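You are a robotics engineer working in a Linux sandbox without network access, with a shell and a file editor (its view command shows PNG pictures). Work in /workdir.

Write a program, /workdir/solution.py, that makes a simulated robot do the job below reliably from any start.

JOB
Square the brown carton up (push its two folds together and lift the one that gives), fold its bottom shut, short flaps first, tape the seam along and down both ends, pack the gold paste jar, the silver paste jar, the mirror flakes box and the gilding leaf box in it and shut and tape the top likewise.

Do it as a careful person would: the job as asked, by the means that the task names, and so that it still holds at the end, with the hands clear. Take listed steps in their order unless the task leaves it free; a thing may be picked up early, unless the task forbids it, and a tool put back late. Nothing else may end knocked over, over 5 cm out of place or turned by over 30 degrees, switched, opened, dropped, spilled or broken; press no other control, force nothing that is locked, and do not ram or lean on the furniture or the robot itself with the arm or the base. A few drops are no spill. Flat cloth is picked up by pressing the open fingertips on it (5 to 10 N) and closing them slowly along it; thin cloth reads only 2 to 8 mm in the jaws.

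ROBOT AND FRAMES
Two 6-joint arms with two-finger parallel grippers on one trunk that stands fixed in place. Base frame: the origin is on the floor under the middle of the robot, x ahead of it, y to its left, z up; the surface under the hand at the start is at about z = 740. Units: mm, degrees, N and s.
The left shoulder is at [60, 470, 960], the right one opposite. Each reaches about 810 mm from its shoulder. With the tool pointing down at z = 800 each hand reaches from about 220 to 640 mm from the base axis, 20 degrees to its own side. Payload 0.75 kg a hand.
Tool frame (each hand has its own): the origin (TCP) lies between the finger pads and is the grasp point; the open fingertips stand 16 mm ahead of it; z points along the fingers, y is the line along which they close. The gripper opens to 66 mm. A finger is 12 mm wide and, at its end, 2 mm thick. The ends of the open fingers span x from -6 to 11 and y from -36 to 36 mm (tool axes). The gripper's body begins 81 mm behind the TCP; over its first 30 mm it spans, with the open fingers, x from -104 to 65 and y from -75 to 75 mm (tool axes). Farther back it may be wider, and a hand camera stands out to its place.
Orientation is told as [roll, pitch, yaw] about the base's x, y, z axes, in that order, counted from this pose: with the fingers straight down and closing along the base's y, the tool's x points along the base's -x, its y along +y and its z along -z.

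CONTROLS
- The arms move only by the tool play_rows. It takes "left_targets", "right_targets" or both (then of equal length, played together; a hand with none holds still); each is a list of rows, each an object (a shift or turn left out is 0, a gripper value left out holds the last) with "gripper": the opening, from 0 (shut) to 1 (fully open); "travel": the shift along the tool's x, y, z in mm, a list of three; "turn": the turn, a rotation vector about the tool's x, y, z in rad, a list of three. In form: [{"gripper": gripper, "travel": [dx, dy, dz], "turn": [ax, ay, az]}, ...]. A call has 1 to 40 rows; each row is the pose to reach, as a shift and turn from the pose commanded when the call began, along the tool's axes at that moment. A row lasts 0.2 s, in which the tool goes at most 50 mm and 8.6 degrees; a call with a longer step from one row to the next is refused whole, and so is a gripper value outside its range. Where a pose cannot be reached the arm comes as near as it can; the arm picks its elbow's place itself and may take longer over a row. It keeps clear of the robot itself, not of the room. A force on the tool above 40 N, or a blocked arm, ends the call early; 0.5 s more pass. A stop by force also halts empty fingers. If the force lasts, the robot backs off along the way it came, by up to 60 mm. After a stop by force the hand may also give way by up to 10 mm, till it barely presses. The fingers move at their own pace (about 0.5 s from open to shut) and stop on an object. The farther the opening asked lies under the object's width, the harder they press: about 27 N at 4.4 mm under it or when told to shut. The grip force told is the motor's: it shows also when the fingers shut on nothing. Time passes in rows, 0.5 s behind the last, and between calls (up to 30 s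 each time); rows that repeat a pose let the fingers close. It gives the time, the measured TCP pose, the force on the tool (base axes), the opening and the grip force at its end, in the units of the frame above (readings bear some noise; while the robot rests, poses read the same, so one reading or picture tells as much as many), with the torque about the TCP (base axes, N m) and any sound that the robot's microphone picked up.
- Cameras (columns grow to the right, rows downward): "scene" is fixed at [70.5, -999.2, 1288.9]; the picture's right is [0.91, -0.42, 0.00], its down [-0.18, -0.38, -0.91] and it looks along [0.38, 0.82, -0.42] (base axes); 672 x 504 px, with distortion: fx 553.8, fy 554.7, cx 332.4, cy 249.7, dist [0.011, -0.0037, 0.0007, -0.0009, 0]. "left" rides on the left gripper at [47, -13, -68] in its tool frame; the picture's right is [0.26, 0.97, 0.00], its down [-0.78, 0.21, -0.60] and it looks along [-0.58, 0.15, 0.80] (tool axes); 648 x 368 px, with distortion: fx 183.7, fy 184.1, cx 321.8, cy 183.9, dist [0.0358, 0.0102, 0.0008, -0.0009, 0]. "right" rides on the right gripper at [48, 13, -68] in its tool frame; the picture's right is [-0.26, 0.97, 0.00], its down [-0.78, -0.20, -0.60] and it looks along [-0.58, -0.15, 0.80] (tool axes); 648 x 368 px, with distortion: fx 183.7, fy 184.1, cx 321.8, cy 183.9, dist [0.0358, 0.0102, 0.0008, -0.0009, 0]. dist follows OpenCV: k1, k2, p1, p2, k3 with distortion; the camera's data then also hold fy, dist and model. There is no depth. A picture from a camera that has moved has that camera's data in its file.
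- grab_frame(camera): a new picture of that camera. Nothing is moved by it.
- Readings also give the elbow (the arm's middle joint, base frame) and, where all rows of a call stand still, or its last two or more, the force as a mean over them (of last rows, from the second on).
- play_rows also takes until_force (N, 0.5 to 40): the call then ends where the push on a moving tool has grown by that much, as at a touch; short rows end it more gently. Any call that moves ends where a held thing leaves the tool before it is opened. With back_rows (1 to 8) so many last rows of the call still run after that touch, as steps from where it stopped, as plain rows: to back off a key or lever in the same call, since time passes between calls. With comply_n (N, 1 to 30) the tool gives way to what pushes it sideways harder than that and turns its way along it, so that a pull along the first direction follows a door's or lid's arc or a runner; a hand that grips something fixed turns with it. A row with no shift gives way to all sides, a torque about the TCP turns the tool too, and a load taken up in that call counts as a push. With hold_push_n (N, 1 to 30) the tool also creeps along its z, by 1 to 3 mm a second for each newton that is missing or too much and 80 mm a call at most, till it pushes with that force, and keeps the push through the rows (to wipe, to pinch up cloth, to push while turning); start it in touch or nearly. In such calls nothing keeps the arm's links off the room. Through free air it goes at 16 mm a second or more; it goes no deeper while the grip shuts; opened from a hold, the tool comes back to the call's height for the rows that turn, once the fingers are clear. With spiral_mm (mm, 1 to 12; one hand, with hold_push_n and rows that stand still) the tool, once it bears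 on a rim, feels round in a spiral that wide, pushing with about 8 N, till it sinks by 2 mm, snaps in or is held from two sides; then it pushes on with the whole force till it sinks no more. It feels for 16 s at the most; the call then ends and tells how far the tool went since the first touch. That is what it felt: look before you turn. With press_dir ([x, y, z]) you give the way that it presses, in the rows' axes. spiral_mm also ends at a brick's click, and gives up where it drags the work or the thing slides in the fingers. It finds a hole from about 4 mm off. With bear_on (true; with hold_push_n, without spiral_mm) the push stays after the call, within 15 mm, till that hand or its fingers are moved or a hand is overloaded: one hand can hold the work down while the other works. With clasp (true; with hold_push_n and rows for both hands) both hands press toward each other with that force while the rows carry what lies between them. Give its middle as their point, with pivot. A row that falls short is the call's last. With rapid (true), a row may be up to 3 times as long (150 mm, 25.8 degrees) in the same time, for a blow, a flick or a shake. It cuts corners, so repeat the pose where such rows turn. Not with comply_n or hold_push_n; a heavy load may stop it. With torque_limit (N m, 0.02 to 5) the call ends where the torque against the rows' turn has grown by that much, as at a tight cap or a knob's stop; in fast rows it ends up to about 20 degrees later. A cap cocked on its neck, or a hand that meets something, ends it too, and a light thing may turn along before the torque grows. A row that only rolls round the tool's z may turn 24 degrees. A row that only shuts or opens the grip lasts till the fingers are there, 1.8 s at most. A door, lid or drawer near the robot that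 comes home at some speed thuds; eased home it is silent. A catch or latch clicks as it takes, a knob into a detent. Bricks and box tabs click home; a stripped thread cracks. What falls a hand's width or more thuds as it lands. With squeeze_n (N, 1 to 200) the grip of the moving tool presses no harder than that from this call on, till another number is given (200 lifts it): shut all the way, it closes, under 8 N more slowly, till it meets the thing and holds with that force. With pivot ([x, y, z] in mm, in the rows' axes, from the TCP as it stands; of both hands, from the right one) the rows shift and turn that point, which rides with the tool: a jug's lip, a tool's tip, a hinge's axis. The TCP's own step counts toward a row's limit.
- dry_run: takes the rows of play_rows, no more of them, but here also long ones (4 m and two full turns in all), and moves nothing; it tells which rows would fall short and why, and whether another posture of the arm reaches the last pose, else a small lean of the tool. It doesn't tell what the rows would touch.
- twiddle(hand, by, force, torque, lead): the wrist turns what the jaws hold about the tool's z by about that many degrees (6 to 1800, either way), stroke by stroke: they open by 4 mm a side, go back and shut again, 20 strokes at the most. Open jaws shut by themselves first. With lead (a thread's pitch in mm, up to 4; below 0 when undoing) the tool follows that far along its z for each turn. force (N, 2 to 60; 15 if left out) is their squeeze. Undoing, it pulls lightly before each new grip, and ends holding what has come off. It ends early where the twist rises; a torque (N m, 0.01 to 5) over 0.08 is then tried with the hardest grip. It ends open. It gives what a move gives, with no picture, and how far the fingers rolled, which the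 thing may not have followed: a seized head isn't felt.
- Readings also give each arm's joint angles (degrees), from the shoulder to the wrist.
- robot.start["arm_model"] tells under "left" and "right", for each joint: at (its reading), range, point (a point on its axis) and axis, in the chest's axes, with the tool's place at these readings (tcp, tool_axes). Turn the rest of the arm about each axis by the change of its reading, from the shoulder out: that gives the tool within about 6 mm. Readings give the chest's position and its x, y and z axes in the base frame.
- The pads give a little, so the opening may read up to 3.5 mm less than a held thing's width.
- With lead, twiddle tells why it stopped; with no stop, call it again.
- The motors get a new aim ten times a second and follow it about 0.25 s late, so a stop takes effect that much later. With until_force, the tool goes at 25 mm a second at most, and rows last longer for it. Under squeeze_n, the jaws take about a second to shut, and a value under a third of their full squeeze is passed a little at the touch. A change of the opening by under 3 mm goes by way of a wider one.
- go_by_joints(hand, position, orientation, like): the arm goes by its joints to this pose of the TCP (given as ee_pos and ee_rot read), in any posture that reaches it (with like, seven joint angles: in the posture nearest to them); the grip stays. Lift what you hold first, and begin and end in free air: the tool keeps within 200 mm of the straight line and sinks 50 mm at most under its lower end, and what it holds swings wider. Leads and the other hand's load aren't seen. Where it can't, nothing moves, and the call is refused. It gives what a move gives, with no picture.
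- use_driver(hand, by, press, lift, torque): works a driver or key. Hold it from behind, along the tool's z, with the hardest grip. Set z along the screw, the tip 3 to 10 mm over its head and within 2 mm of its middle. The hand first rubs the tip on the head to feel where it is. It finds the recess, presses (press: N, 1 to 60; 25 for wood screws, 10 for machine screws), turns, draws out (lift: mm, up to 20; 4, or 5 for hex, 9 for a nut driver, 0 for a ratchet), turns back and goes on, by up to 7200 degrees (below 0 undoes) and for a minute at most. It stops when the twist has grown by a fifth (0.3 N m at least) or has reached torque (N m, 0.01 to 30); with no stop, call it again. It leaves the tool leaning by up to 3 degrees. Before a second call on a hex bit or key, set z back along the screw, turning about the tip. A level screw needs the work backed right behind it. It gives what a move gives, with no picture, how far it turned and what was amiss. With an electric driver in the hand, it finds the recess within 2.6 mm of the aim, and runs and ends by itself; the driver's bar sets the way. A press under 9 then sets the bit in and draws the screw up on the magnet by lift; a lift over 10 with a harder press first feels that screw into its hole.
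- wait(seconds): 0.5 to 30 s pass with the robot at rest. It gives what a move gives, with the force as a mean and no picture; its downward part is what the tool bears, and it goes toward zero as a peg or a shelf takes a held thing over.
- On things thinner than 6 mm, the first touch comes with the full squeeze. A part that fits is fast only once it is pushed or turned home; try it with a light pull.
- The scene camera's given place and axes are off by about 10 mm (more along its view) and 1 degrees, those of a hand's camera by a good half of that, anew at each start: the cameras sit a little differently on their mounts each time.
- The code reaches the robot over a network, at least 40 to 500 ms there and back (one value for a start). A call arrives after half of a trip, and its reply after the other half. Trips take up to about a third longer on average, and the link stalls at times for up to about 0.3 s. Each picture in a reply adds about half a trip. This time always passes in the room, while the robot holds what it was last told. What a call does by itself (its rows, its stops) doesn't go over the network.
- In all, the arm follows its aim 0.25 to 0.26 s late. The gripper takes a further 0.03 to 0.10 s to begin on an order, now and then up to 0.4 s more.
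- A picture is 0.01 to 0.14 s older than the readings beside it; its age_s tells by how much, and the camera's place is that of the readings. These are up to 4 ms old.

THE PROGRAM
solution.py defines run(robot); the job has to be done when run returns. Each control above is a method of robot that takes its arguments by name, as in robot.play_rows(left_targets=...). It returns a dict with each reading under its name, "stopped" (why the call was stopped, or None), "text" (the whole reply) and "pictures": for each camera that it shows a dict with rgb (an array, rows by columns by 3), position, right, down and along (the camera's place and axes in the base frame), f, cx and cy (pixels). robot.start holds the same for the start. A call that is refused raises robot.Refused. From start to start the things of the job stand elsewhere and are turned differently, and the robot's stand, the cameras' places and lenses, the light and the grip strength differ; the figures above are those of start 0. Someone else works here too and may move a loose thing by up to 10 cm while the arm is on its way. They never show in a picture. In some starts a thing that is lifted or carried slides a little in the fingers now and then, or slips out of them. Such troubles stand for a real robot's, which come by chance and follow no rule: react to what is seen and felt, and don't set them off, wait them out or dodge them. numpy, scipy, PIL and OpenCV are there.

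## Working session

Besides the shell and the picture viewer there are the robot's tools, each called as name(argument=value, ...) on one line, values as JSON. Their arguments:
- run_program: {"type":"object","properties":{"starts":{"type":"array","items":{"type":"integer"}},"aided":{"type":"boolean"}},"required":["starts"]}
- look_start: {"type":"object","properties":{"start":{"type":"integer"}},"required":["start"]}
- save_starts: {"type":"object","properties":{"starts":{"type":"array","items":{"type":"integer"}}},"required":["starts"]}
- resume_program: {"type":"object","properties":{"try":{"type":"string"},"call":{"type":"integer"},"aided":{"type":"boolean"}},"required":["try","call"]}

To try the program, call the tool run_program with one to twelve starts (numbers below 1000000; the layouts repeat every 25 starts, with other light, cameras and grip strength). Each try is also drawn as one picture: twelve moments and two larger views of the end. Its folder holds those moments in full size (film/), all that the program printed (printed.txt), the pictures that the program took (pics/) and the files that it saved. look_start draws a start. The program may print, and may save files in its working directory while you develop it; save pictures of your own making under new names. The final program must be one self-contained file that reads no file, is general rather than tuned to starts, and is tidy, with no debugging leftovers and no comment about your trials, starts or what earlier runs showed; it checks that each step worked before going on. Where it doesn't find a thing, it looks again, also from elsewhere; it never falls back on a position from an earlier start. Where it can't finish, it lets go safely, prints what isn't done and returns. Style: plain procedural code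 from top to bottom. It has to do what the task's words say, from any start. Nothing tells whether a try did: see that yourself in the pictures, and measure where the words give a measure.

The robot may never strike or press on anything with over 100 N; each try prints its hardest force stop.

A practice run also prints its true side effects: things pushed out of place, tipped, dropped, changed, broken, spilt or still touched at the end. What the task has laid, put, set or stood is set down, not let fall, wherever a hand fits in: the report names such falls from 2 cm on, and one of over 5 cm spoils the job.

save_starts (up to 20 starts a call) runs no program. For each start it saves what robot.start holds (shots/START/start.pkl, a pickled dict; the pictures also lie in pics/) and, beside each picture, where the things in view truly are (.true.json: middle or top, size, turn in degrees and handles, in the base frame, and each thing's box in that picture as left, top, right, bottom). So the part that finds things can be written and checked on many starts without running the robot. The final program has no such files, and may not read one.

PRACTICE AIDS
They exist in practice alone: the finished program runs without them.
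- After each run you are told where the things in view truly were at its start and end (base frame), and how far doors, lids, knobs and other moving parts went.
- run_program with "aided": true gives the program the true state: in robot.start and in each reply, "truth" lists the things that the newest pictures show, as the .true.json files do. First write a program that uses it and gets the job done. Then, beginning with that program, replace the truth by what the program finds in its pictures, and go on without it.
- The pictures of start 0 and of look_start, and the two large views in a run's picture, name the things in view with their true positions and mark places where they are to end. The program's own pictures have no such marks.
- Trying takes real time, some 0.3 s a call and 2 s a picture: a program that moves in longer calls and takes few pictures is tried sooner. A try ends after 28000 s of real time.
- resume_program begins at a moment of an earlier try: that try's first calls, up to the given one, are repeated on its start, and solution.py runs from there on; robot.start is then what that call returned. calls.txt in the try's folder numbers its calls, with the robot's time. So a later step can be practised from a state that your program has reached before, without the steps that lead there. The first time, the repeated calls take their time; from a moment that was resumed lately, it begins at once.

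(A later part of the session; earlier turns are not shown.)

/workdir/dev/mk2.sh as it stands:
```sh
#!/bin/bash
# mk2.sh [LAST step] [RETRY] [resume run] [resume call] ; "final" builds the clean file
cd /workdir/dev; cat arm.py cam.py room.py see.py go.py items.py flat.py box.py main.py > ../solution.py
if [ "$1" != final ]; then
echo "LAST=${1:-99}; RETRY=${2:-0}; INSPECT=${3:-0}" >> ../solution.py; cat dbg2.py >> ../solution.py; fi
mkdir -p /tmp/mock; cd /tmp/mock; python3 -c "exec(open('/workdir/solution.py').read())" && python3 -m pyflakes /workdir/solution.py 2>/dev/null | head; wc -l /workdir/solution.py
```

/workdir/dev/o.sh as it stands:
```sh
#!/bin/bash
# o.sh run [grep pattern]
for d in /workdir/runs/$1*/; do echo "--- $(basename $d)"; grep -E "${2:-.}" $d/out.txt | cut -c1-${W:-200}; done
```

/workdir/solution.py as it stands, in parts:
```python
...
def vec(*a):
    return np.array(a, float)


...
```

run_program(starts=[524,303,315,312,343,223], aided=true)

```text
start 524: the program ran to its end; ended at 851 s after 422 calls; force stops 0; side effects: none; picture: runs/082_start524/film.png
truly, at the start (base frame, mm): brown carton middle [484.0, -133.0, 742.0], turned -78.0 degrees; gold paste jar middle [410.0, 146.0, 758.0], turned 35.0 degrees; brown carton inside top [445.0, -142.0, 813.0], turned -78.0 degrees; silver paste jar middle [496.0, 236.0, 758.0], turned -112.0 degrees; mirror flakes box middle [504.0, 99.0, 757.0], turned -111.0 degrees; gilding leaf box middle [636.0, 88.0, 754.0], turned -11.0 degrees; brown carton left bottom flap middle [402.0, -120.0, 748.0], turned to 0.0 degrees (shut 90.0, open 0.0); brown carton front bottom flap middle [405.0, -151.0, 742.0], turned to 0.0 degrees (shut 90.0, open 0.0);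 brown carton back bottom flap middle [435.0, -287.0, 751.0], turned to 0.0 degrees (shut 90.0, open 0.0); brown carton left wall middle [478.0, -104.0, 748.0], turned to 2.0 degrees (shut 90.0, open 0.0); brown carton back wall middle [514.0, -270.0, 751.0], turned to 178.0 degrees (shut 90.0, open 0.0); brown carton left top flap middle [553.0, -87.0, 748.0], turned to 0.0 degrees (shut 90.0, open 0.0); brown carton front top flap middle [563.0, -115.0, 742.0], turned to 0.0 degrees (shut 90.0, open 0.0); brown carton back top flap middle [594.0, -252.0, 751.0], turned to 0.0 degrees (shut 90.0, open 0.0)
truly, at the end (base frame, mm): brown carton middle [399.0, 36.0, 787.0], turned -19.0 degrees; gold paste jar middle [433.0, -92.0, 765.0], turned -15.0 degrees; brown carton inside top [376.0, -32.0, 748.0], turned -19.0 degrees; silver paste jar middle [452.0, -31.0, 765.0], turned 167.0 degrees; mirror flakes box middle [309.0, -26.0, 764.0], turned -103.0 degrees; gilding leaf box middle [375.0, -42.0, 758.0], turned -108.0 degrees; brown carton back top flap middle [342.0, -127.0, 854.0], turned to -54.8 degrees (shut 90.0, open 0.0); brown carton left top flap middle [279.0, 1.0, 865.0], turned to 0.0 degrees (shut 90.0, open 0.0); brown carton front top flap middle [409.0, 63.0, 854.0], turned to -53.3 degrees (shut 90.0, open 0.0); brown carton back wall middle [351.0, -100.0, 787.0], turned to 89.6 degrees (shut 90.0, open 0.0); brown carton right top flap middle [472.0, -65.0, 865.0], turned to 0.0 degrees (shut 90.0, open 0.0); brown carton left wall middle [279.0, 1.0, 787.0], turned to 90.4 degrees (shut 90.0, open 0.0); brown carton back bottom flap middle [363.0, -66.0, 742.0], turned to 90.0 degrees (shut 90.0, open 0.0); brown carton left bottom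 flap middle [313.0, -11.0, 746.0], turned to 89.9 degrees (shut 90.0, open 0.0); brown carton right wall middle [472.0, -65.0, 787.0], turned to 90.4 degrees (shut 90.0, open 0.0); brown carton front bottom flap middle [388.0, 2.0, 742.0], turned to 90.2 degrees (shut 90.0, open 0.0)
truly, parts that move: brown carton left bottom flap turns from 90 (shut) to 0 (open) degrees: 0 at the start, 0 to 154.9 on the way, 89.9 at the end; brown carton front bottom flap turns from 90 (shut) to 0 (open) degrees: 0 at the start, 0 to 90.5 on the way, 90.2 at the end; brown carton back bottom flap turns from 90 (shut) to 0 (open) degrees: 0 at the start, -8.9 to 90.4 on the way, 90 at the end; brown carton left wall turns from 90 (shut) to 0 (open) degrees: 2 at the start, 2 to 135 on the way, 90.4 at the end; brown carton back wall turns from 90 (shut) to 0 (open) degrees: 178 at the start, 45 to 178 on the way, 89.6 at the end; brown carton left top flap turns from 90 (shut) to 0 (open) degrees: 0 at the start, 0 to 0 on the way, 0 at the end; brown carton front top flap turns from 90 (shut) to 0 (open) degrees: 0 at the start, -95.7 to 1.7 on the way, -53.3 at the end; brown carton back top flap turns from 90 (shut) to 0 (open) degrees: 0 at the start, -98.3 to 0.9 on the way, -54.8 at the end
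halt

start 303: the program ran to its end; ended at 778 s after 456 calls; force stops 0; side effects: none; picture: runs/082_start303/film.png
truly, at the start (base frame, mm): brown carton middle [456.0, -247.0, 742.0], turned -28.0 degrees; gold paste jar middle [372.0, -47.0, 758.0], turned 172.0 degrees; brown carton inside top [437.0, -282.0, 813.0], turned -28.0 degrees; silver paste jar middle [566.0, -46.0, 758.0], turned 27.0 degrees; mirror flakes box middle [453.0, -38.0, 757.0], turned -89.0 degrees; gilding leaf box middle [463.0, 127.0, 754.0], turned -19.0 degrees; brown carton left bottom flap middle [393.0, -302.0, 748.0], turned to 0.0 degrees (shut 90.0, open 0.0); brown carton front bottom flap middle [418.0, -319.0, 742.0], turned to 0.0 degrees (shut 90.0, open 0.0); brown carton left wall middle [429.0, -233.0, 748.0], turned to 2.0 degrees (shut 90.0, open 0.0); brown carton back bottom flap middle [542.0, -384.0, 751.0], turned to 0.0 degrees (shut 90.0, open 0.0); brown carton right bottom flap middle [571.0, -394.0, 744.0], turned to -0.0 degrees (shut 90.0, open 0.0); brown carton back wall middle [580.0, -312.0, 751.0], turned to 178.0 degrees (shut 90.0, open 0.0); red tape gun middle [501.0, -562.0, 769.0], turned 20.0 degrees; brown carton left top flap middle [465.0, -164.0, 748.0], turned to 0.0 degrees (shut 90.0, open 0.0); brown carton front top flap middle [493.0, -175.0, 742.0], turned to 0.0 degrees (shut 90.0, open 0.0); brown carton back top flap middle [617.0, -240.0, 751.0], turned to 0.0 degrees (shut 90.0, open 0.0)
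truly, at the end (base frame, mm): brown carton middle [398.0, 35.0, 787.0], turned -19.0 degrees; gold paste jar middle [431.0, -93.0, 765.0], turned 122.0 degrees; brown carton inside top [375.0, -32.0, 748.0], turned -19.0 degrees; silver paste jar middle [456.0, -20.0, 765.0], turned 59.0 degrees; mirror flakes box middle [305.0, -29.0, 764.0], turned -101.0 degrees; gilding leaf box middle [373.0, -51.0, 758.0], turned -109.0 degrees; brown carton back top flap middle [342.0, -129.0, 853.0], turned to -56.6 degrees (shut 90.0, open 0.0); brown carton left top flap middle [279.0, 0.0, 865.0], turned to 0.0 degrees (shut 90.0, open 0.0); brown carton front top flap middle [407.0, 62.0, 855.0], turned to -52.7 degrees (shut 90.0, open 0.0); brown carton back wall middle [352.0, -101.0, 787.0], turned to 90.2 degrees (shut 90.0, open 0.0); brown carton right top flap middle [472.0, -65.0, 865.0], turned to -0.0 degrees (shut 90.0, open 0.0); brown carton left wall middle [279.0, 0.0, 787.0], turned to 89.8 degrees (shut 90.0, open 0.0); brown carton left bottom flap middle [313.0, -11.0, 746.0], turned to 89.9 degrees (shut 90.0, open 0.0); brown carton back bottom flap middle [364.0, -67.0, 742.0], turned to 90.0 degrees (shut 90.0, open 0.0); brown carton right wall middle [471.0, -66.0, 787.0], turned to 89.8 degrees (shut 90.0, open 0.0); brown carton front bottom flap middle [387.0, 2.0, 742.0], turned to 90.2 degrees (shut 90.0, open 0.0)
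truly, parts that move: brown carton left bottom flap turns from 90 (shut) to 0 (open) degrees: 0 at the start, 0 to 156.2 on the way, 89.9 at the end; brown carton front bottom flap turns from 90 (shut) to 0 (open) degrees: 0 at the start, -1.5 to 90.4 on the way, 90.2 at the end; brown carton left wall turns from 90 (shut) to 0 (open) degrees: 2 at the start, 2 to 135 on the way, 89.8 at the end; brown carton back bottom flap turns from 90 (shut) to 0 (open) degrees: 0 at the start, -8.8 to 90.4 on the way, 90 at the end; brown carton right bottom flap turns from 90 (shut) to 0 (open) degrees: -0 at the start, -0 to 154.9 on the way, 89.9 at the end; brown carton back wall turns from 90 (shut) to 0 (open) degrees: 178 at the start, 45 to 178 on the way, 90.2 at the end; brown carton left top flap turns from 90 (shut) to 0 (open) degrees: 0 at the start, 0 to 0 on the way, 0 at the end; brown carton front top flap turns from 90 (shut) to 0 (open) degrees: 0 at the start, -95.7 to 2 on the way, -52.7 at the end
halt

start 315: the program ran to its end; ended at 790 s after 427 calls; force stops 0; side effects: none; picture: runs/082_start315/film.png
truly, at the start (base frame, mm): brown carton middle [361.0, -93.0, 742.0], turned -103.0 degrees; gold paste jar middle [306.0, 98.0, 758.0], turned -125.0 degrees; brown carton inside top [322.0, -84.0, 813.0], turned -103.0 degrees; silver paste jar middle [406.0, 68.0, 758.0], turned -105.0 degrees; mirror flakes box middle [576.0, 168.0, 757.0], turned -172.0 degrees; gilding leaf box middle [598.0, -18.0, 754.0], turned 166.0 degrees; brown carton back wall middle [330.0, -229.0, 751.0], turned to 178.0 degrees (shut 90.0, open 0.0); brown carton back bottom flap middle [251.0, -211.0, 751.0], turned to 0.0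 degrees (shut 90.0, open 0.0); brown carton left wall middle [368.0, -63.0, 748.0], turned to 2.0 degrees (shut 90.0, open 0.0); brown carton front bottom flap middle [282.0, -75.0, 742.0], turned to 0.0 degrees (shut 90.0, open 0.0); brown carton left bottom flap middle [292.0, -46.0, 748.0], turned to 0.0 degrees (shut 90.0, open 0.0); brown carton back top flap middle [409.0, -247.0, 751.0], turned to 0.0 degrees (shut 90.0, open 0.0); brown carton left top flap middle [443.0, -81.0, 748.0], turned to 0.0 degrees (shut 90.0, open 0.0); brown carton front top flap middle [440.0, -111.0, 742.0], turned to 0.0 degrees (shut 90.0, open 0.0); red tape gun middle [425.0, -416.0, 769.0], turned 2.0 degrees
truly, at the end (base frame, mm): brown carton middle [390.0, 37.0, 787.0], turned -18.0 degrees; gold paste jar middle [427.0, -89.0, 765.0], turned 175.0 degrees; brown carton inside top [368.0, -32.0, 748.0], turned -18.0 degrees; silver paste jar middle [445.0, -35.0, 765.0], turned -164.0 degrees; mirror flakes box middle [297.0, -31.0, 764.0], turned 79.0 degrees; gilding leaf box middle [373.0, -18.0, 759.0], turned -119.0 degrees; brown carton back top flap middle [336.0, -128.0, 853.0], turned to -55.6 degrees (shut 90.0, open 0.0); brown carton left top flap middle [271.0, 0.0, 865.0], turned to -0.0 degrees (shut 90.0, open 0.0); brown carton front top flap middle [399.0, 64.0, 855.0], turned to -52.1 degrees (shut 90.0, open 0.0); brown carton back wall middle [345.0, -100.0, 787.0], turned to 89.7 degrees (shut 90.0, open 0.0); brown carton left wall middle [271.0, 0.0, 787.0], turned to 90.3 degrees (shut 90.0, open 0.0); brown carton right top flap middle [465.0, -63.0, 865.0], turned to -0.0 degrees (shut 90.0, open 0.0); brown carton left bottom flap middle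 [305.0, -12.0, 746.0], turned to 89.8 degrees (shut 90.0, open 0.0); brown carton back bottom flap middle [356.0, -66.0, 742.0], turned to 90.0 degrees (shut 90.0, open 0.0); brown carton front bottom flap middle [379.0, 3.0, 742.0], turned to 90.1 degrees (shut 90.0, open 0.0); brown carton right wall middle [465.0, -63.0, 787.0], turned to 90.3 degrees (shut 90.0, open 0.0)
truly, parts that move: brown carton back wall turns from 90 (shut) to 0 (open) degrees: 178 at the start, 45 to 178 on the way, 89.7 at the end; brown carton back bottom flap turns from 90 (shut) to 0 (open) degrees: 0 at the start, -9 to 90.4 on the way, 90 at the end; brown carton left wall turns from 90 (shut) to 0 (open) degrees: 2 at the start, 2 to 135 on the way, 90.3 at the end; brown carton front bottom flap turns from 90 (shut) to 0 (open) degrees: 0 at the start, -0.1 to 90.4 on the way, 90.1 at the end; brown carton left bottom flap turns from 90 (shut) to 0 (open) degrees: 0 at the start, 0 to 152.2 on the way, 89.8 at the end; brown carton back top flap turns from 90 (shut) to 0 (open) degrees: 0 at the start, -99.9 to 0.9 on the way, -55.6 at the end; brown carton left top flap turns from 90 (shut) to 0 (open) degrees: 0 at the start, 0 to 0 on the way, -0 at the end; brown carton front top flap turns from 90 (shut) to 0 (open) degrees: 0 at the start, -94.2 to 1.3 on the way, -52.1 at the end
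halt

start 312: the program ran to its end; ended at 685 s after 418 calls; force stops 0; side effects: none; picture: runs/082_start312/film.png
truly, at the start (base frame, mm): brown carton middle [446.0, -203.0, 742.0], turned -70.0 degrees; gold paste jar middle [365.0, 151.0, 758.0], turned 120.0 degrees; brown carton inside top [408.0, -217.0, 813.0], turned -70.0 degrees; silver paste jar middle [492.0, 133.0, 758.0], turned 171.0 degrees; mirror flakes box middle [492.0, 27.0, 757.0], turned -150.0 degrees; gilding leaf box middle [605.0, 34.0, 754.0], turned 72.0 degrees; brown carton back bottom flap middle [417.0, -363.0, 751.0], turned to 0.0 degrees (shut 90.0, open 0.0); brown carton back wall middle [493.0, -335.0, 751.0], turned to 178.0 degrees (shut 90.0, open 0.0); brown carton right bottom flap middle [430.0, -390.0, 744.0], turned to -0.0 degrees (shut 90.0, open 0.0); brown carton front bottom flap middle [369.0, -231.0, 742.0], turned to 0.0 degrees (shut 90.0, open 0.0); brown carton left bottom flap middle [363.0, -201.0, 748.0], turned to 0.0 degrees (shut 90.0, open 0.0); brown carton left wall middle [435.0, -175.0, 748.0], turned to 2.0 degrees (shut 90.0, open 0.0); brown carton back top flap middle [570.0, -307.0, 751.0], turned to 0.0 degrees (shut 90.0, open 0.0); brown carton front top flap middle [522.0, -176.0, 742.0], turned to 0.0 degrees (shut 90.0, open 0.0); brown carton left top flap middle [508.0, -149.0, 748.0], turned to 0.0 degrees (shut 90.0, open 0.0); red tape gun middle [483.0, -522.0, 769.0], turned 15.0 degrees
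truly, at the end (base frame, mm): brown carton middle [391.0, 32.0, 787.0], turned -19.0 degrees; gold paste jar middle [419.0, -98.0, 765.0], turned 72.0 degrees; brown carton inside top [367.0, -36.0, 748.0], turned -19.0 degrees; silver paste jar middle [441.0, -43.0, 765.0], turned 97.0 degrees; mirror flakes box middle [298.0, -31.0, 764.0], turned 78.0 degrees; gilding leaf box middle [361.0, -51.0, 758.0], turned 68.0 degrees; brown carton back top flap middle [332.0, -131.0, 854.0], turned to -54.8 degrees (shut 90.0, open 0.0); brown carton left top flap middle [270.0, -2.0, 865.0], turned to 0.0 degrees (shut 90.0, open 0.0); brown carton front top flap middle [400.0, 59.0, 855.0], turned to -52.6 degrees (shut 90.0, open 0.0); brown carton back wall middle [342.0, -103.0, 787.0], turned to 89.6 degrees (shut 90.0, open 0.0); brown carton left wall middle [270.0, -2.0, 787.0], turned to 90.4 degrees (shut 90.0, open 0.0); brown carton right top flap middle [463.0, -69.0, 865.0], turned to -0.0 degrees (shut 90.0, open 0.0); brown carton left bottom flap middle [304.0, -14.0, 746.0], turned to 89.8 degrees (shut 90.0, open 0.0); brown carton back bottom flap middle [354.0, -70.0, 742.0], turned to 90.0 degrees (shut 90.0, open 0.0); brown carton front bottom flap middle [379.0, -2.0, 742.0], turned to 90.2 degrees (shut 90.0, open 0.0); brown carton right wall middle [462.0, -70.0, 787.0], turned to 90.4 degrees (shut 90.0, open 0.0)
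truly, parts that move: brown carton back bottom flap turns from 90 (shut) to 0 (open) degrees: 0 at the start, -9.6 to 90.4 on the way, 90 at the end; brown carton back wall turns from 90 (shut) to 0 (open) degrees: 178 at the start, 45 to 178 on the way, 89.6 at the end; brown carton right bottom flap turns from 90 (shut) to 0 (open) degrees: -0 at the start, -0 to 154.4 on the way, 89.8 at the end; brown carton front bottom flap turns from 90 (shut) to 0 (open) degrees: 0 at the start, -1.5 to 90.4 on the way, 90.2 at the end; brown carton left bottom flap turns from 90 (shut) to 0 (open) degrees: 0 at the start, 0 to 153.8 on the way, 89.8 at the end; brown carton left wall turns from 90 (shut) to 0 (open) degrees: 2 at the start, 2 to 135 on the way, 90.4 at the end; brown carton back top flap turns from 90 (shut) to 0 (open) degrees: 0 at the start, -99.7 to 0.9 on the way, -54.8 at the end; brown carton front top flap turns from 90 (shut) to 0 (open) degrees: 0 at the start, -96.1 to 1.3 on the way, -52.6 at the end
halt

start 343: the program ran to its end; ended at 853 s after 442 calls; force stops 0; side effects: none; picture: runs/082_start343/film.png
truly, at the start (base frame, mm): gold paste jar middle [350.0, -65.0, 758.0], turned 168.0 degrees; brown carton inside top [397.0, -302.0, 813.0], turned -62.0 degrees; silver paste jar middle [467.0, -95.0, 758.0], turned 41.0 degrees; mirror flakes box middle [619.0, -156.0, 757.0], turned -67.0 degrees; gilding leaf box middle [578.0, 51.0, 754.0], turned -100.0 degrees; brown carton front bottom flap middle [360.0, -322.0, 742.0], turned to 0.0 degrees (shut 90.0, open 0.0); brown carton left bottom flap middle [349.0, -294.0, 748.0], turned to 0.0 degrees (shut 90.0, open 0.0); brown carton back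 bottom flap middle [426.0, -445.0, 751.0], turned to 0.0 degrees (shut 90.0, open 0.0); brown carton left wall middle [417.0, -257.0, 748.0], turned to 2.0 degrees (shut 90.0, open 0.0); brown carton right bottom flap middle [444.0, -470.0, 744.0], turned to -0.0 degrees (shut 90.0, open 0.0); brown carton back wall middle [498.0, -407.0, 751.0], turned to 178.0 degrees (shut 90.0, open 0.0); brown carton left top flap middle [485.0, -220.0, 748.0], turned to 0.0 degrees (shut 90.0, open 0.0); brown carton front top flap middle [503.0, -245.0, 742.0], turned to 0.0 degrees (shut 90.0, open 0.0); brown carton back top flap middle [569.0, -368.0, 751.0], turned to 0.0 degrees (shut 90.0, open 0.0); brown carton right top flap middle [580.0, -397.0, 744.0], turned to -0.0 degrees (shut 90.0, open 0.0); red tape gun middle [510.0, -608.0, 769.0], turned 15.0 degrees
truly, at the end (base frame, mm): brown carton middle [398.0, 40.0, 787.0], turned -17.0 degrees; gold paste jar middle [453.0, -15.0, 765.0], turned -171.0 degrees; brown carton inside top [376.0, -28.0, 748.0], turned -17.0 degrees; silver paste jar middle [437.0, -72.0, 765.0], turned 74.0 degrees; mirror flakes box middle [317.0, 9.0, 764.0], turned -115.0 degrees; gilding leaf box middle [371.0, -44.0, 758.0], turned -107.0 degrees; brown carton back top flap middle [344.0, -124.0, 854.0], turned to -54.9 degrees (shut 90.0, open 0.0); brown carton left top flap middle [278.0, 2.0, 865.0], turned to 0.0 degrees (shut 90.0, open 0.0); brown carton front top flap middle [407.0, 68.0, 854.0], turned to -54.9 degrees (shut 90.0, open 0.0); brown carton back wall middle [353.0, -96.0, 787.0], turned to 89.3 degrees (shut 90.0, open 0.0); brown carton left wall middle [278.0, 2.0, 787.0], turned to 90.7 degrees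 (shut 90.0, open 0.0); brown carton right top flap middle [473.0, -58.0, 865.0], turned to -0.0 degrees (shut 90.0, open 0.0); brown carton left bottom flap middle [312.0, -9.0, 746.0], turned to 89.9 degrees (shut 90.0, open 0.0); brown carton front bottom flap middle [387.0, 6.0, 742.0], turned to 90.2 degrees (shut 90.0, open 0.0); brown carton right wall middle [473.0, -59.0, 787.0], turned to 90.7 degrees (shut 90.0, open 0.0); brown carton right bottom flap middle [439.0, -47.0, 746.0], turned to 89.9 degrees (shut 90.0, open 0.0)
truly, parts that move: brown carton front bottom flap turns from 90 (shut) to 0 (open) degrees: 0 at the start, 0 to 90.4 on the way, 90.2 at the end; brown carton left bottom flap turns from 90 (shut) to 0 (open) degrees: 0 at the start, 0 to 154.2 on the way, 89.9 at the end; brown carton back bottom flap turns from 90 (shut) to 0 (open) degrees: 0 at the start, -9.1 to 90.5 on the way, 90 at the end; brown carton left wall turns from 90 (shut) to 0 (open) degrees: 2 at the start, 2 to 135 on the way, 90.7 at the end; brown carton right bottom flap turns from 90 (shut) to 0 (open) degrees: -0 at the start, -0 to 153.3 on the way, 89.9 at the end; brown carton back wall turns from 90 (shut) to 0 (open) degrees: 178 at the start, 45 to 178 on the way, 89.3 at the end; brown carton left top flap turns from 90 (shut) to 0 (open) degrees: 0 at the start, 0 to 0 on the way, 0 at the end; brown carton front top flap turns from 90 (shut) to 0 (open) degrees: 0 at the start, -98.7 to 1.5 on the way, -54.9 at the end
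halt

start 223: the program ran to its end; ended at 703 s after 472 calls; force stops 0; side effects: none; picture: runs/082_start223/film.png
truly, at the start (base frame, mm): brown carton middle [439.0, -281.0, 742.0], turned -76.0 degrees; gold paste jar middle [305.0, -81.0, 758.0], turned 82.0 degrees; brown carton inside top [401.0, -291.0, 813.0], turned -76.0 degrees; silver paste jar middle [314.0, 85.0, 758.0], turned -169.0 degrees; mirror flakes box middle [420.0, -78.0, 757.0], turned -63.0 degrees; gilding leaf box middle [646.0, -159.0, 754.0], turned -56.0 degrees; brown carton left bottom flap middle [357.0, -272.0, 748.0], turned to 0.0 degrees (shut 90.0, open 0.0); brown carton front bottom flap middle [361.0, -302.0, 742.0], turned to 0.0 degrees (shut 90.0, open 0.0); brown carton left wall middle [432.0, -252.0, 748.0], turned to 2.0 degrees (shut 90.0, open 0.0); brown carton back bottom flap middle [396.0, -437.0, 751.0], turned to 0.0 degrees (shut 90.0, open 0.0); brown carton back wall middle [474.0, -417.0, 751.0], turned to 178.0 degrees (shut 90.0, open 0.0); brown carton right bottom flap middle [407.0, -465.0, 744.0], turned to -0.0 degrees (shut 90.0, open 0.0); brown carton left top flap middle [507.0, -233.0, 748.0], turned to 0.0 degrees (shut 90.0, open 0.0); brown carton front top flap middle [518.0, -261.0, 742.0], turned to 0.0 degrees (shut 90.0, open 0.0); brown carton back top flap middle [553.0, -397.0, 751.0], turned to 0.0 degrees (shut 90.0, open 0.0); brown carton right top flap middle [557.0, -427.0, 744.0], turned to -0.0 degrees (shut 90.0, open 0.0)
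truly, at the end (base frame, mm): brown carton middle [397.0, 30.0, 787.0], turned -20.0 degrees; gold paste jar middle [427.0, -95.0, 765.0], turned 34.0 degrees; brown carton inside top [372.0, -37.0, 748.0], turned -20.0 degrees; silver paste jar middle [447.0, -42.0, 765.0], turned 98.0 degrees; mirror flakes box middle [315.0, 2.0, 764.0], turned -117.0 degrees; gilding leaf box middle [377.0, -23.0, 758.0], turned 71.0 degrees; brown carton back top flap middle [337.0, -132.0, 854.0], turned to -53.7 degrees (shut 90.0, open 0.0); brown carton left top flap middle [276.0, -2.0, 865.0], turned to -0.0 degrees (shut 90.0, open 0.0); brown carton front top flap middle [406.0, 56.0, 855.0], turned to -51.5 degrees (shut 90.0, open 0.0); brown carton back wall middle [347.0, -105.0, 787.0], turned to 90.0 degrees (shut 90.0, open 0.0); brown carton right top flap middle [467.0, -72.0, 865.0], turned to -0.0 degrees (shut 90.0, open 0.0); brown carton left wall middle [276.0, -2.0, 787.0], turned to 90.0 degrees (shut 90.0, open 0.0); brown carton left bottom flap middle [310.0, -15.0, 746.0], turned to 89.8 degrees (shut 90.0, open 0.0); brown carton back bottom flap middle [359.0, -71.0, 742.0], turned to 90.0 degrees (shut 90.0, open 0.0); brown carton right wall middle [467.0, -73.0, 787.0], turned to 90.0 degrees (shut 90.0, open 0.0); brown carton front bottom flap middle [384.0, -3.0, 742.0], turned to 90.2 degrees (shut 90.0, open 0.0)
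truly, parts that move: brown carton left bottom flap turns from 90 (shut) to 0 (open) degrees: 0 at the start, 0 to 151.2 on the way, 89.8 at the end; brown carton front bottom flap turns from 90 (shut) to 0 (open) degrees: 0 at the start, -2.7 to 90.4 on the way, 90.2 at the end; brown carton left wall turns from 90 (shut) to 0 (open) degrees: 2 at the start, 2 to 135 on the way, 90 at the end; brown carton back bottom flap turns from 90 (shut) to 0 (open) degrees: 0 at the start, -10.2 to 90.3 on the way, 90 at the end; brown carton back wall turns from 90 (shut) to 0 (open) degrees: 178 at the start, 45 to 178 on the way, 90 at the end; brown carton right bottom flap turns from 90 (shut) to 0 (open) degrees: -0 at the start, -0 to 150.2 on the way, 89.8 at the end; brown carton left top flap turns from 90 (shut) to 0 (open) degrees: 0 at the start, 0 to 0 on the way, -0 at the end; brown carton front top flap turns from 90 (shut) to 0 (open) degrees: 0 at the start, -95 to 2.9 on the way, -51.5 at the end
halt
```

```bash
cd /workdir/dev; ./o.sh 082 'TROUBLE|STOPPED|thud|MISSING' | grep -v crease_short | uniq | cut -c1-220; for r in ../runs/082*; do echo $r; grep drag $r/trace.txt | cut -c1-130; done; tail -25 ../runs/082_start524/out.txt | cut -c1-200
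```

```text
--- 082_start223
#35 STOPPED slid>put_aside:1306 stopped in row 1 (left hand): the held thing left the tool; the commanded pose is now the measured one
TROUBLE Trouble('stopped in row 1 (left hand): the held thing left the tool; the commanded pose is now the measured one') [('square_up', 1518), ('slide_flat', 1454), ('make_room', 1336), ('put_aside',
--- 082_start303
--- 082_start312
--- 082_start315
--- 082_start343
--- 082_start524
../runs/082_start223
#443 662s pack>take>drag:1231 L[312 367 1030]e[2 -3 0]F[6 -4 1]w66.0 q113 R[664 -143 828]e[2 -3 3]F[-10 -6 1]w66.0 q51 C[377 -31 -
>>   #444 gil pack>take>drag>find:1026 [654 -146 125] moved[0 1 0] sh0.87 err[1 2 0]
#445 663s pack>take>drag:1233 R[665 -144 798]e[4 -3 2]F[1 0 3]w10.2 q52 C[377 -31 -19 90 47 0] B:,90,90,90 T:-0,-0,-52,-54 gol[72 
#446 664s pack>take>drag:1234 R[664 -144 789]e[3 -3 4]F[-12 -6 9]w10.3 q52 C[377 -31 -19 90 47 0] B:,90,90,90 T:-0,-0,-52,-54 gol[
#447 670s pack>take>drag:1235 R[609 -172 789]e[4 -1 3]F[12 6 1]w10.2 q57 C[377 -31 -19 90 47 0] B:,90,90,90 T:-0,-0,-52,-54 gol[72
#448 671s pack>take>drag:1236 R[608 -173 789]e[4 -1 3]F[4 2 2]w10.2 q57 C[377 -31 -19 90 47 0] B:,90,90,90 T:-0,-0,-52,-54 gol[72 
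#449 672s pack>take>drag:1236 R[607 -172 804]e[3 -1 3]F[0 -1 -5]w10.2 q57 C[377 -31 -19 90 47 0] B:,90,90,90 T:-0,-0,-52,-54 gol[7
#450 673s pack>take>drag:1237 R[607 -174 838]e[2 -2 2]F[0 0 -4]w66.0 q56 C[377 -31 -19 90 47 0] B:,90,90,90 T:-0,-0,-52,-54 gol[72
>>   #451 gil pack>take>drag>find:1026 [591 -178 125] moved[-1 3 0] sh0.82 err[-1 2 0]
../runs/082_start303
../runs/082_start312
#386 638s pack>take>drag:1231 L[623 34 829]e[0 -2 3]F[3 -1 2]w66.0 q46 R[310 -369 1031]e[0 1 1]F[-4 -1 -1]w65.7 q112 C[374 -35 -19
>>   #387 gil pack>take>drag>find:1026 [611 37 72] moved[-3 2 0] sh0.91 err[-1 3 0]
#388 639s pack>take>drag:1233 L[624 34 799]e[1 -2 2]F[-10 5 3]w10.1 q46 C[374 -35 -19 90 47 0] B:90,90,90,90 T:,-0,-53,-55 gol[70 
#389 641s pack>take>drag:1234 L[623 34 788]e[0 -2 1]F[-7 5 6]w9.9 q46 C[374 -35 -19 90 47 0] B:90,90,90,90 T:,-0,-53,-55 gol[70 -4
#390 646s pack>take>drag:1235 L[574 73 787]e[2 -2 0]F[10 -7 1]w9.4 q53 C[374 -35 -19 90 47 0] B:90,90,90,90 T:,-0,-53,-55 gol[70 -
#391 648s pack>take>drag:1236 L[572 75 799]e[-1 0 -3]F[1 -1 -5]w10.1 q53 C[374 -35 -19 90 47 0] B:90,90,90,90 T:,-0,-53,-55 gol[70
#392 649s pack>take>drag:1237 L[574 74 836]e[1 -1 -1]F[2 -1 -4]w66.0 q51 C[374 -35 -19 90 47 0] B:90,90,90,90 T:0,-0,-53,-55 gol[7
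>>   #393 gil pack>take>drag>find:1026 [559 78 70] moved[0 0 -2] sh0.93 err[-1 3 0]
../runs/082_start315
#395 739s pack>take>drag:1231 L[309 371 1030]e[-1 1 0]F[6 -3 2]w65.9 q113 R[604 -14 829]e[2 0 4]F[2 2 3]w65.9 q49 C[371 -34 -18 90
>>   #396 gil pack>take>drag>find:1026 [603 -22 165] moved[1 1 0] sh0.88 err[2 1 0]
#397 741s pack>take>drag:1233 R[604 -14 799]e[2 0 4]F[-10 -8 3]w10.0 q49 C[371 -34 -18 90 47 0] B:90,90,90,90 T:,-0,-52,-56 gol[74
#398 743s pack>take>drag:1234 R[604 -15 788]e[2 -1 3]F[-12 -9 8]w10.0 q49 C[371 -34 -18 90 47 0] B:90,90,90,90 T:,-0,-52,-56 gol[7
#399 744s pack>take>drag:1235 R[604 -15 788]e[2 -1 3]F[0 0 4]w10.0 q49 C[371 -34 -18 90 47 0] B:90,90,90,90 T:,-0,-52,-56 gol[74 -
#400 749s pack>take>drag:1235 R[581 -72 789]e[-1 4 3]F[11 10 2]w10.0 q55 C[371 -34 -18 90 47 0] B:90,90,90,90 T:,-0,-52,-56 gol[74
#401 750s pack>take>drag:1236 R[581 -73 789]e[-1 3 3]F[6 7 4]w10.0 q55 C[371 -34 -18 90 47 0] B:90,90,90,90 T:,-0,-52,-56 gol[74 -
#402 752s pack>take>drag:1236 R[581 -76 801]e[-1 0 0]F[5 5 -4]w10.0 q55 C[371 -34 -18 90 47 0] B:90,90,90,90 T:,-0,-52,-56 gol[74 
#403 753s pack>take>drag:1237 R[582 -77 835]e[1 0 -1]F[-1 0 -4]w65.9 q54 C[371 -34 -18 90 47 0] B:90,90,90,90 T:-0,-0,-52,-56 gol[
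>>   #404 gil pack>take>drag>find:1026 [574 -85 164] moved[-4 4 -2] sh0.87 err[1 1 0]
../runs/082_start343
#383 745s pack>take>drag:1231 L[311 370 1029]e[1 0 -1]F[5 -3 0]w66.0 q113 R[629 -152 830]e[-1 -2 -2]F[-11 -6 2]w66.0 q55 C[374 -29
>>   #384 mir pack>take>drag>find:1026 [620 -157 111] moved[2 -1 -2] sh0.59 err[3 0 -2]
#385 747s pack>take>drag:1233 R[629 -153 798]e[0 -3 -4]F[-7 -3 2]w9.5 q55 C[374 -29 -17 91 47 0] B:90,90,90,90 T:,-0,-55,-55 gol[7
#386 749s pack>take>drag:1234 R[632 -151 797]e[2 -1 5]F[2 1 12]w9.9 q55 C[374 -29 -17 91 47 0] B:90,90,90,90 T:,-0,-55,-55 gol[70 
#387 755s pack>take>drag:1235 R[576 -182 796]e[3 0 4]F[13 8 3]w9.5 q62 C[374 -29 -17 91 47 0] B:90,90,90,90 T:,-0,-55,-55 gol[70 3
#388 756s pack>take>drag:1236 R[574 -183 796]e[1 -1 4]F[-6 -5 4]w9.5 q63 C[374 -29 -17 91 47 0] B:90,90,90,90 T:,-0,-55,-55 gol[70
#389 758s pack>take>drag:1236 R[573 -183 807]e[1 -1 0]F[-2 -1 -4]w9.5 q62 C[374 -29 -17 91 47 0] B:90,90,90,90 T:,-0,-55,-55 gol[7
#390 760s pack>take>drag:1237 R[572 -183 843]e[-1 -1 1]F[-2 0 -4]w66.0 q60 C[374 -29 -17 91 47 0] B:90,90,90,90 T:0,-0,-55,-55 gol
>>   #391 mir pack>take>drag>find:1026 [568 -184 112] moved[11 6 -1] sh0.93 err[0 1 0]
../runs/082_start524
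  #289 fit spla>find_carton:1087 w3 [405 -36 -21 88 88 88 42 5] sh0.21 err[31.5 -1.1 -1.9 -2.5] B:90,,90,90 T:0,0,-53,-55
  #289 fit spla>find_carton:1087 w3 [405 -36 -21 88 90 90 90 90] sh0.19 err[31.6 -1.2 -1.9 -2.5] B:90,,90,90 T:0,0,-53,-55
  #289 fit spla>find_carton:1087 w3 [374 -32 -20 89 -1 1 -57 -54] sh0.70 err[ 0.4  3.1 -1.1 -1.1] B:90,,90,90 T:0,0,-53,-55
  #289 fit spla>find_carton:1087 w8 [374 -32 -20 89 0 2 -57 -54] sh0.69 err[ 0.4  3.  -1.  -1. ] B:90,,90,90 T:0,0,-53,-55
== #289 610s pack the gold paste jar C[373 -35 -19 90 47 0] B:90,,90,90 T:0,0,-53,-55 
  #291 gol pack>take>find:1026 [408 147 -1] moved[2 -4 -2] sh0.88 err[1 4 0]
  #294 gol pack>take>find:1026 [408 147 -3] moved[0 0 -2] sh0.72 err[1 4 0]
  #326 fit pack>find_carton:1087 w1 [373 -33 -20 90 0 1 -57 -56] sh0.68 err[-0.4  2.4 -0.5 -0.2] B:90,,90,90 T:0,0,-53,-55
  #326 fit pack>find_carton:1087 w3 [373 -33 -20 90 0 1 -57 -55] sh0.70 err[-0.3  2.4 -0.6 -0.3] B:90,,90,90 T:0,0,-53,-55
== #326 677s pack the silver paste jar C[374 -35 -19 90 47 0] B:90,,90,90 T:0,0,-53,-55 gol[74 -38 -68]t0
  #328 sil pack>take>find:1026 [493 238 3] moved[-1 0 1] sh0.72 err[1 4 0]
  #331 sil pack>take>find:1026 [494 237 5] moved[1 -1 2] sh0.44 err[2 3 0]
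  #362 fit pack>find_carton:1087 w1 [373 -32 -20 90 -1 1 -56 -55] sh0.72 err[-0.2  2.4 -0.8 -0.3] B:90,,90,90 T:0,0,-53,-55
== #362 740s pack the mirror flakes box C[374 -35 -19 90 47 0] B:90,,90,90 T:0,0,-53,-55 gol[74 -39 -68]t0 sil[73 26 -68]t0
  #364 mir pack>take>find:1026 [501 97 69] moved[1 -7 -1] sh0.56 err[0 0 0]
  #366 mir pack>take>find:1026 [498 93 68] moved[-3 -5 0] sh0.43 err[-3 -5 -1]
  #368 mir pack>take>find:1026 [500 95 68] moved[2 2 0] sh0.68 err[-2 -3 -1]
  #370 mir pack>take>find:1026 [501 91 69] moved[1 -3 1] sh0.45 err[0 -6 0]
  #399 fit pack>find_carton:1087 w1 [373 -32 -19 90 -1 1 -56 -55] sh0.74 err[-0.1  2.1 -0.8 -0.2] B:90,,90,90 T:0,0,-53,-55
== #399 804s pack the gilding leaf box C[373 -34 -19 90 47 0] B:90,,90,90 T:0,0,-53,-55 gol[74 -38 -68]t0 sil[72 26 -68]t0 mir[-62 -16 -69]t0
  #401 gil pack>take>find:1026 [587 203 -3] moved[-1 -3 -1] sh0.56 err[5 3 -2]
  #404 gil pack>take>find:1026 [590 202 -1] moved[3 -1 2] sh0.46 err[7 2 1]
  #422 fit pack>find_carton:1087 w1 [373 -33 -19 91 -1 1 -56 -57] sh0.78 err[ 0.1  1.6 -0.4  0.3] B:90,,90,90 T:0,0,-53,-55
== #422 849s fold the top shut C[373 -34 -19 90 47 0] B:90,,90,90 T:0,0,-53,-55 gol[74 -38 -68]t0 sil[72 26 -68]t0 mir[-65 -16 -69]t0 gil[3 -10 -75]t0
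END C[373 -34 -19 90 47 0] B:90,,90,90 T:0,0,-53,-55 gol[74 -38 -68]t0 sil[72 26 -68]t0 mir[-65 -16 -69]t0 gil[3 -10 -75]t0 real 1150 calls 422 sim 848.7
```

```bash
cd /workdir/dev && grep -n "states" -B2 -A8 dbg2.py | cut -c1-220 | head -60; sed -n 365,366p ../runs/081_start524/calls.txt
```

```text
101-def traced(k,name,f):
102-    def g():
103:        STATES[NC[0]]=(k,state()); pickle.dump(STATES,open('states.pkl','wb')); P(f"== #{NC[0]} {S['last']['time_s']:.0f}s {name} {tstr()}",istr() if k>7 else '')
104-        if k>LAST: raise Halt
105-        try: f()
106-        except Exception as e:
107-            P('TROUBLE',repr(e),[(f.name,f.lineno) for f in traceback.extract_tb(e.__traceback__)][1:7])
108-            if not RETRY: raise Halt
109-            raise
110-    return name,g
111-STEPS=[traced(k,*s) for k,s in enumerate(STEPS)]
--
117-        import glob,re
118-        c=[(f,int(n)) for f in glob.glob('/workdir/runs/0[4-9]*/out.txt')+glob.glob('/workdir/runs/1*/out.txt') for n,s in re.findall(r'== #(\d+) (\d+)s',open(f).read()) if abs(int(s)-robot.start['time_s'])<3]
119:        c=[(pickle.load(open(f.replace('out.txt','states.pkl'),'rb'))[n],n,f) for f,n in sorted(c)]
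120-        (k,st),NC[0],f=min(c,key=lambda c:sum(np.linalg.norm(fk(h,c[0][1]['aim'][h]-c[0][1]['offset'][h])[0]-robot.start[h+'_ee_pos']) for h in SIDE))
121-        P('resumed',f); STEPS=STEPS[k:]; r0=resync; n=[0]
122-        def begin(r): S.update(gain=dict.fromkeys(("left","right","scene"),(1,1)),needed=[],size=dict(ITEMS),packed={},maybe=[],faint=[],point={h:0*Z for h in SIDE}); S.update(st,robot=r,last=r.start)
123-        def resync(h):
124-            n[0]+=1
125-            if n[0]>2: r0(h)
126-    if 'experiment' in globals(): STEPS=[traced(0,'exp',experiment),traced(999,'end',None)]
127-    try: run0(Spy(robot))
365 764.3 s grab_frame
366 769.3 s play_rows
```

```bash
cd /workdir/dev && ./mk2.sh 10 1 0 && python3 - <<'E'
s=open('/workdir/solution.py').read()
a=s.index("        c=[(f,int(n)) for f in glob"); b=s.index("\n",a)
s=s[:a]+"        c=[('/workdir/runs/082_start524/out.txt',399)]"+s[b:]
s=s.replace("r0=resync; n=[0]","r0=resync; n=[9]; st['items']['gilding leaf box']=vec(716,65,-10); st['at'][:3]=370,-27,-16")
open('/workdir/solution.py','w').write(s)
E
```

```text
2308 /workdir/solution.py
```

resume_program(try="081_start524", call=365, aided=true)

```text
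start 524: the program ran to its end; ended at 871 s after 54 calls; force stops 0; side effects: none; picture: runs/083_start524/film.png
truly, at the start (base frame, mm): brown carton middle [484.0, -133.0, 742.0], turned -78.0 degrees; gold paste jar middle [410.0, 146.0, 758.0], turned 35.0 degrees; brown carton inside top [445.0, -142.0, 813.0], turned -78.0 degrees; silver paste jar middle [496.0, 236.0, 758.0], turned -112.0 degrees; mirror flakes box middle [504.0, 99.0, 757.0], turned -111.0 degrees; gilding leaf box middle [636.0, 88.0, 754.0], turned -11.0 degrees; brown carton left bottom flap middle [402.0, -120.0, 748.0], turned to 0.0 degrees (shut 90.0, open 0.0); brown carton front bottom flap middle [405.0, -151.0, 742.0], turned to 0.0 degrees (shut 90.0, open 0.0); brown carton back bottom flap middle [435.0, -287.0, 751.0], turned to 0.0 degrees (shut 90.0, open 0.0); brown carton left wall middle [478.0, -104.0, 748.0], turned to 2.0 degrees (shut 90.0, open 0.0); brown carton back wall middle [514.0, -270.0, 751.0], turned to 178.0 degrees (shut 90.0, open 0.0); brown carton left top flap middle [553.0, -87.0, 748.0], turned to 0.0 degrees (shut 90.0, open 0.0); brown carton front top flap middle [563.0, -115.0, 742.0], turned to 0.0 degrees (shut 90.0, open 0.0); brown carton back top flap middle [594.0, -252.0, 751.0], turned to 0.0 degrees (shut 90.0, open 0.0)
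truly, at the end (base frame, mm): brown carton middle [390.0, 42.0, 787.0], turned -16.0 degrees; gold paste jar middle [428.0, -85.0, 765.0], turned -16.0 degrees; brown carton inside top [370.0, -27.0, 748.0], turned -16.0 degrees; silver paste jar middle [445.0, -27.0, 765.0], turned 170.0 degrees; mirror flakes box middle [303.0, -26.0, 764.0], turned -101.0 degrees; gilding leaf box middle [716.0, 65.0, 754.0], turned -10.0 degrees; brown carton back top flap middle [343.0, -125.0, 853.0], turned to -55.7 degrees (shut 90.0, open 0.0); brown carton front top flap middle [398.0, 68.0, 856.0], turned to -50.1 degrees (shut 90.0, open 0.0); brown carton back wall middle [351.0, -97.0, 787.0], turned to 90.8 degrees (shut 90.0, open 0.0); brown carton right top flap middle [468.0, -56.0, 865.0], turned to -0.0 degrees (shut 90.0, open 0.0); red tape gun middle [536.0, -522.0, 769.0], turned 22.0 degrees; brown carton left top flap middle [273.0, 1.0, 865.0], turned to -0.0 degrees (shut 90.0, open 0.0); brown carton back bottom flap middle [361.0, -62.0, 742.0], turned to 90.0 degrees (shut 90.0, open 0.0); brown carton right wall middle [468.0, -56.0, 787.0], turned to 89.2 degrees (shut 90.0, open 0.0); brown carton left wall middle [273.0, 1.0, 787.0], turned to 89.2 degrees (shut 90.0, open 0.0); brown carton right bottom flap middle [434.0, -46.0, 746.0], turned to 89.8 degrees (shut 90.0, open 0.0)
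truly, parts that move: brown carton left bottom flap turns from 90 (shut) to 0 (open) degrees: 0 at the start, 0 to 152.6 on the way, 89.8 at the end; brown carton front bottom flap turns from 90 (shut) to 0 (open) degrees: 0 at the start, 0 to 90.4 on the way, 90.2 at the end; brown carton back bottom flap turns from 90 (shut) to 0 (open) degrees: 0 at the start, -8.6 to 90.4 on the way, 90 at the end; brown carton left wall turns from 90 (shut) to 0 (open) degrees: 2 at the start, 2 to 135 on the way, 89.2 at the end; brown carton back wall turns from 90 (shut) to 0 (open) degrees: 178 at the start, 45 to 178 on the way, 90.8 at the end; brown carton left top flap turns from 90 (shut) to 0 (open) degrees: 0 at the start, 0 to 0 on the way, -0 at the end; brown carton front top flap turns from 90 (shut) to 0 (open) degrees: 0 at the start, -90.3 to 1.6 on the way, -50.1 at the end; brown carton back top flap turns from 90 (shut) to 0 (open) degrees: 0 at the start, -99.5 to 1.5 on the way, -55.7 at the end
Stopped: I can't get at the gilding leaf box. Not done: pack the gilding leaf box, fold the top shut, tape the top.
```

```bash
cd /workdir/dev; grep -v "find_carton" ../runs/083_start524/out.txt | cut -c1-200 | head -20; head -12 ../runs/083_start524/trace.txt | cut -c1-150
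```

```text
resumed /workdir/runs/082_start524/out.txt
== #401 767s pack the gilding leaf box C[368 -30 -16 89 47 0] B:90,90,90,90 T:-0,-0,-50,-56 gol[71 -39 -68]t0 sil[71 21 -68]t0 mir[-65 -18 -69]t0
  #403 gil pack>take>drag>find:1026 [716 65 -10] moved[0 0 0] sh0.00 err[83 -22 1]
  #408 gil pack>take>drag>find:1026 [674 81 -12] moved[-42 16 -2] sh0.20 err[40 -6 -1]
  #408 gil pack>take>drag>find:1033 [634 88 172] moved[0 0 0] sh0.59 err[1 1 3]
  #410 gil pack>take>put_>take>find:1026 [635 78 172] moved[1 -9 0] sh0.36 err[-78 14 1]
  #413 gil pack>take>put_>take>find:1026 [664 72 183] moved[29 -15 11] sh0.17 err[-50 8 13]
  #417 gil pack>take>put_>take>find:1026 [656 81 158] moved[22 -7 -14] sh0.15 err[-57 17 -12]
  #417 gil pack>take>put_>take>find:1033 [714 65 168] moved[0 0 0] sh0.51 err[1 1 -3]
  #419 gil pack>take>put_>take>drag>find:1026 [727 58 175] moved[13 -7 8] sh0.48 err[14 -6 5]
TROUBLE Trouble("I can't get at the gilding leaf box") [('pack', 2094), ('take_item', 1162), ('plan', 2082), ('put_aside', 1305), ('take_item', 1162), ('plan', 1299)]
== #426 820s pack the gilding leaf box C[368 -30 -16 89 47 0] B:90,,90,90 T:-0,-0,-50,-56 gol[71 -39 -68]t0 sil[71 21 -68]t0 mir[-65 -18 -69]t0
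TROUBLE Trouble("I can't get at the gilding leaf box") [('pack', 2094), ('take_item', 1162), ('plan', 2080), ('bring_in_reach', 1245), ('drag', 1230), ('plan_drag', 1226)]
== #432 829s pack the gilding leaf box C[368 -30 -16 89 47 0] B:90,,90,90 T:-0,-0,-50,-56 gol[71 -39 -68]t0 sil[71 21 -68]t0 mir[-65 -18 -69]t0
TROUBLE Trouble("I can't get at the gilding leaf box") [('pack', 2094), ('take_item', 1162), ('plan', 2080), ('bring_in_reach', 1245), ('drag', 1230), ('plan_drag', 1226)]
== #438 839s pack the gilding leaf box C[368 -30 -16 89 47 0] B:90,,90,90 T:-0,-0,-50,-56 gol[71 -39 -68]t0 sil[71 21 -68]t0 mir[-65 -18 -69]t0
TROUBLE Trouble("I can't get at the gilding leaf box") [('pack', 2094), ('take_item', 1162), ('plan', 2080), ('bring_in_reach', 1245), ('drag', 1230), ('plan_drag', 1226)]
== #444 849s pack the gilding leaf box C[368 -30 -16 89 47 0] B:90,,90,90 T:-0,-0,-50,-56 gol[71 -39 -68]t0 sil[71 21 -68]t0 mir[-65 -18 -69]t0
TROUBLE Trouble("I can't get at the gilding leaf box") [('pack', 2094), ('take_item', 1162), ('plan', 2080), ('bring_in_reach', 1245), ('drag', 1230), ('plan_drag', 1226)]
== #450 859s pack the gilding leaf box C[368 -30 -16 89 47 0] B:90,,90,90 T:-0,-0,-50,-56 gol[71 -39 -68]t0 sil[71 21 -68]t0 mir[-65 -18 -69]t0
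>> resumed /workdir/runs/082_start524/out.txt
#400 766s  C[368 -30 -16 89 47 0] B:90,90,90,90 T:-0,-0,-50,-56  
#401 767s  C[368 -30 -16 89 47 0] B:90,90,90,90 T:-0,-0,-50,-56  
>> == #401 767s pack the gilding leaf box C[368 -30 -16 89 47 0] B:90,90,90,90 T:-0,-0,-50,-56 gol[71 -39 -68]t0 sil[71 21 -68]t0 mir[-65 -18 -69]t0
#402 772s pack>take>drag:1231 L[690 82 826]e[-1 -1 2]F[-14 9 3]w65.9 q45 R[310 -370 1031]e[0 0 1]F[-4 -1 -3]w65.7 q112 C[368 -30 -16 89 47 0] B:90,90,
>>   #403 gil pack>take>drag>find:1026 [716 65 -10] moved[0 0 0] sh0.00 err[83 -22 1]
#404 774s pack>take>drag>find:1025 L[690 82 823]e[0 -1 -1]F[11 -7 -2]w65.9 q45 C[368 -30 -16 89 47 0] B:90,90,90,90 T:-0,-0,-50,-56 gol[71 -39 -68]t0 
#405 778s pack>take>drag>find:1025 L[586 286 1015]e[-1 0 1]F[11 -3 2]w65.9 q73 R[471 -8 1015]e[-1 2 1]F[-7 -9 -2]w65.7 q49 C[368 -30 -16 89 47 0] B:90
>>   #408 gil pack>take>drag>find:1026 [674 81 -12] moved[-42 16 -2] sh0.20 err[40 -6 -1]
>>   #408 gil pack>take>drag>find:1033 [634 88 172] moved[0 0 0] sh0.59 err[1 1 3]
#409 789s pack>take>put_>take_item:1164 L[601 94 832]e[-2 1 5]F[-8 6 2]w65.9 q62 R[313 -368 1033]e[3 2 3]F[5 2 2]w65.7 q111 C[368 -30 -16 89 47 0] B:9
>>   #410 gil pack>take>put_>take>find:1026 [635 78 172] moved[1 -9 0] sh0.36 err[-78 14 1]
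```

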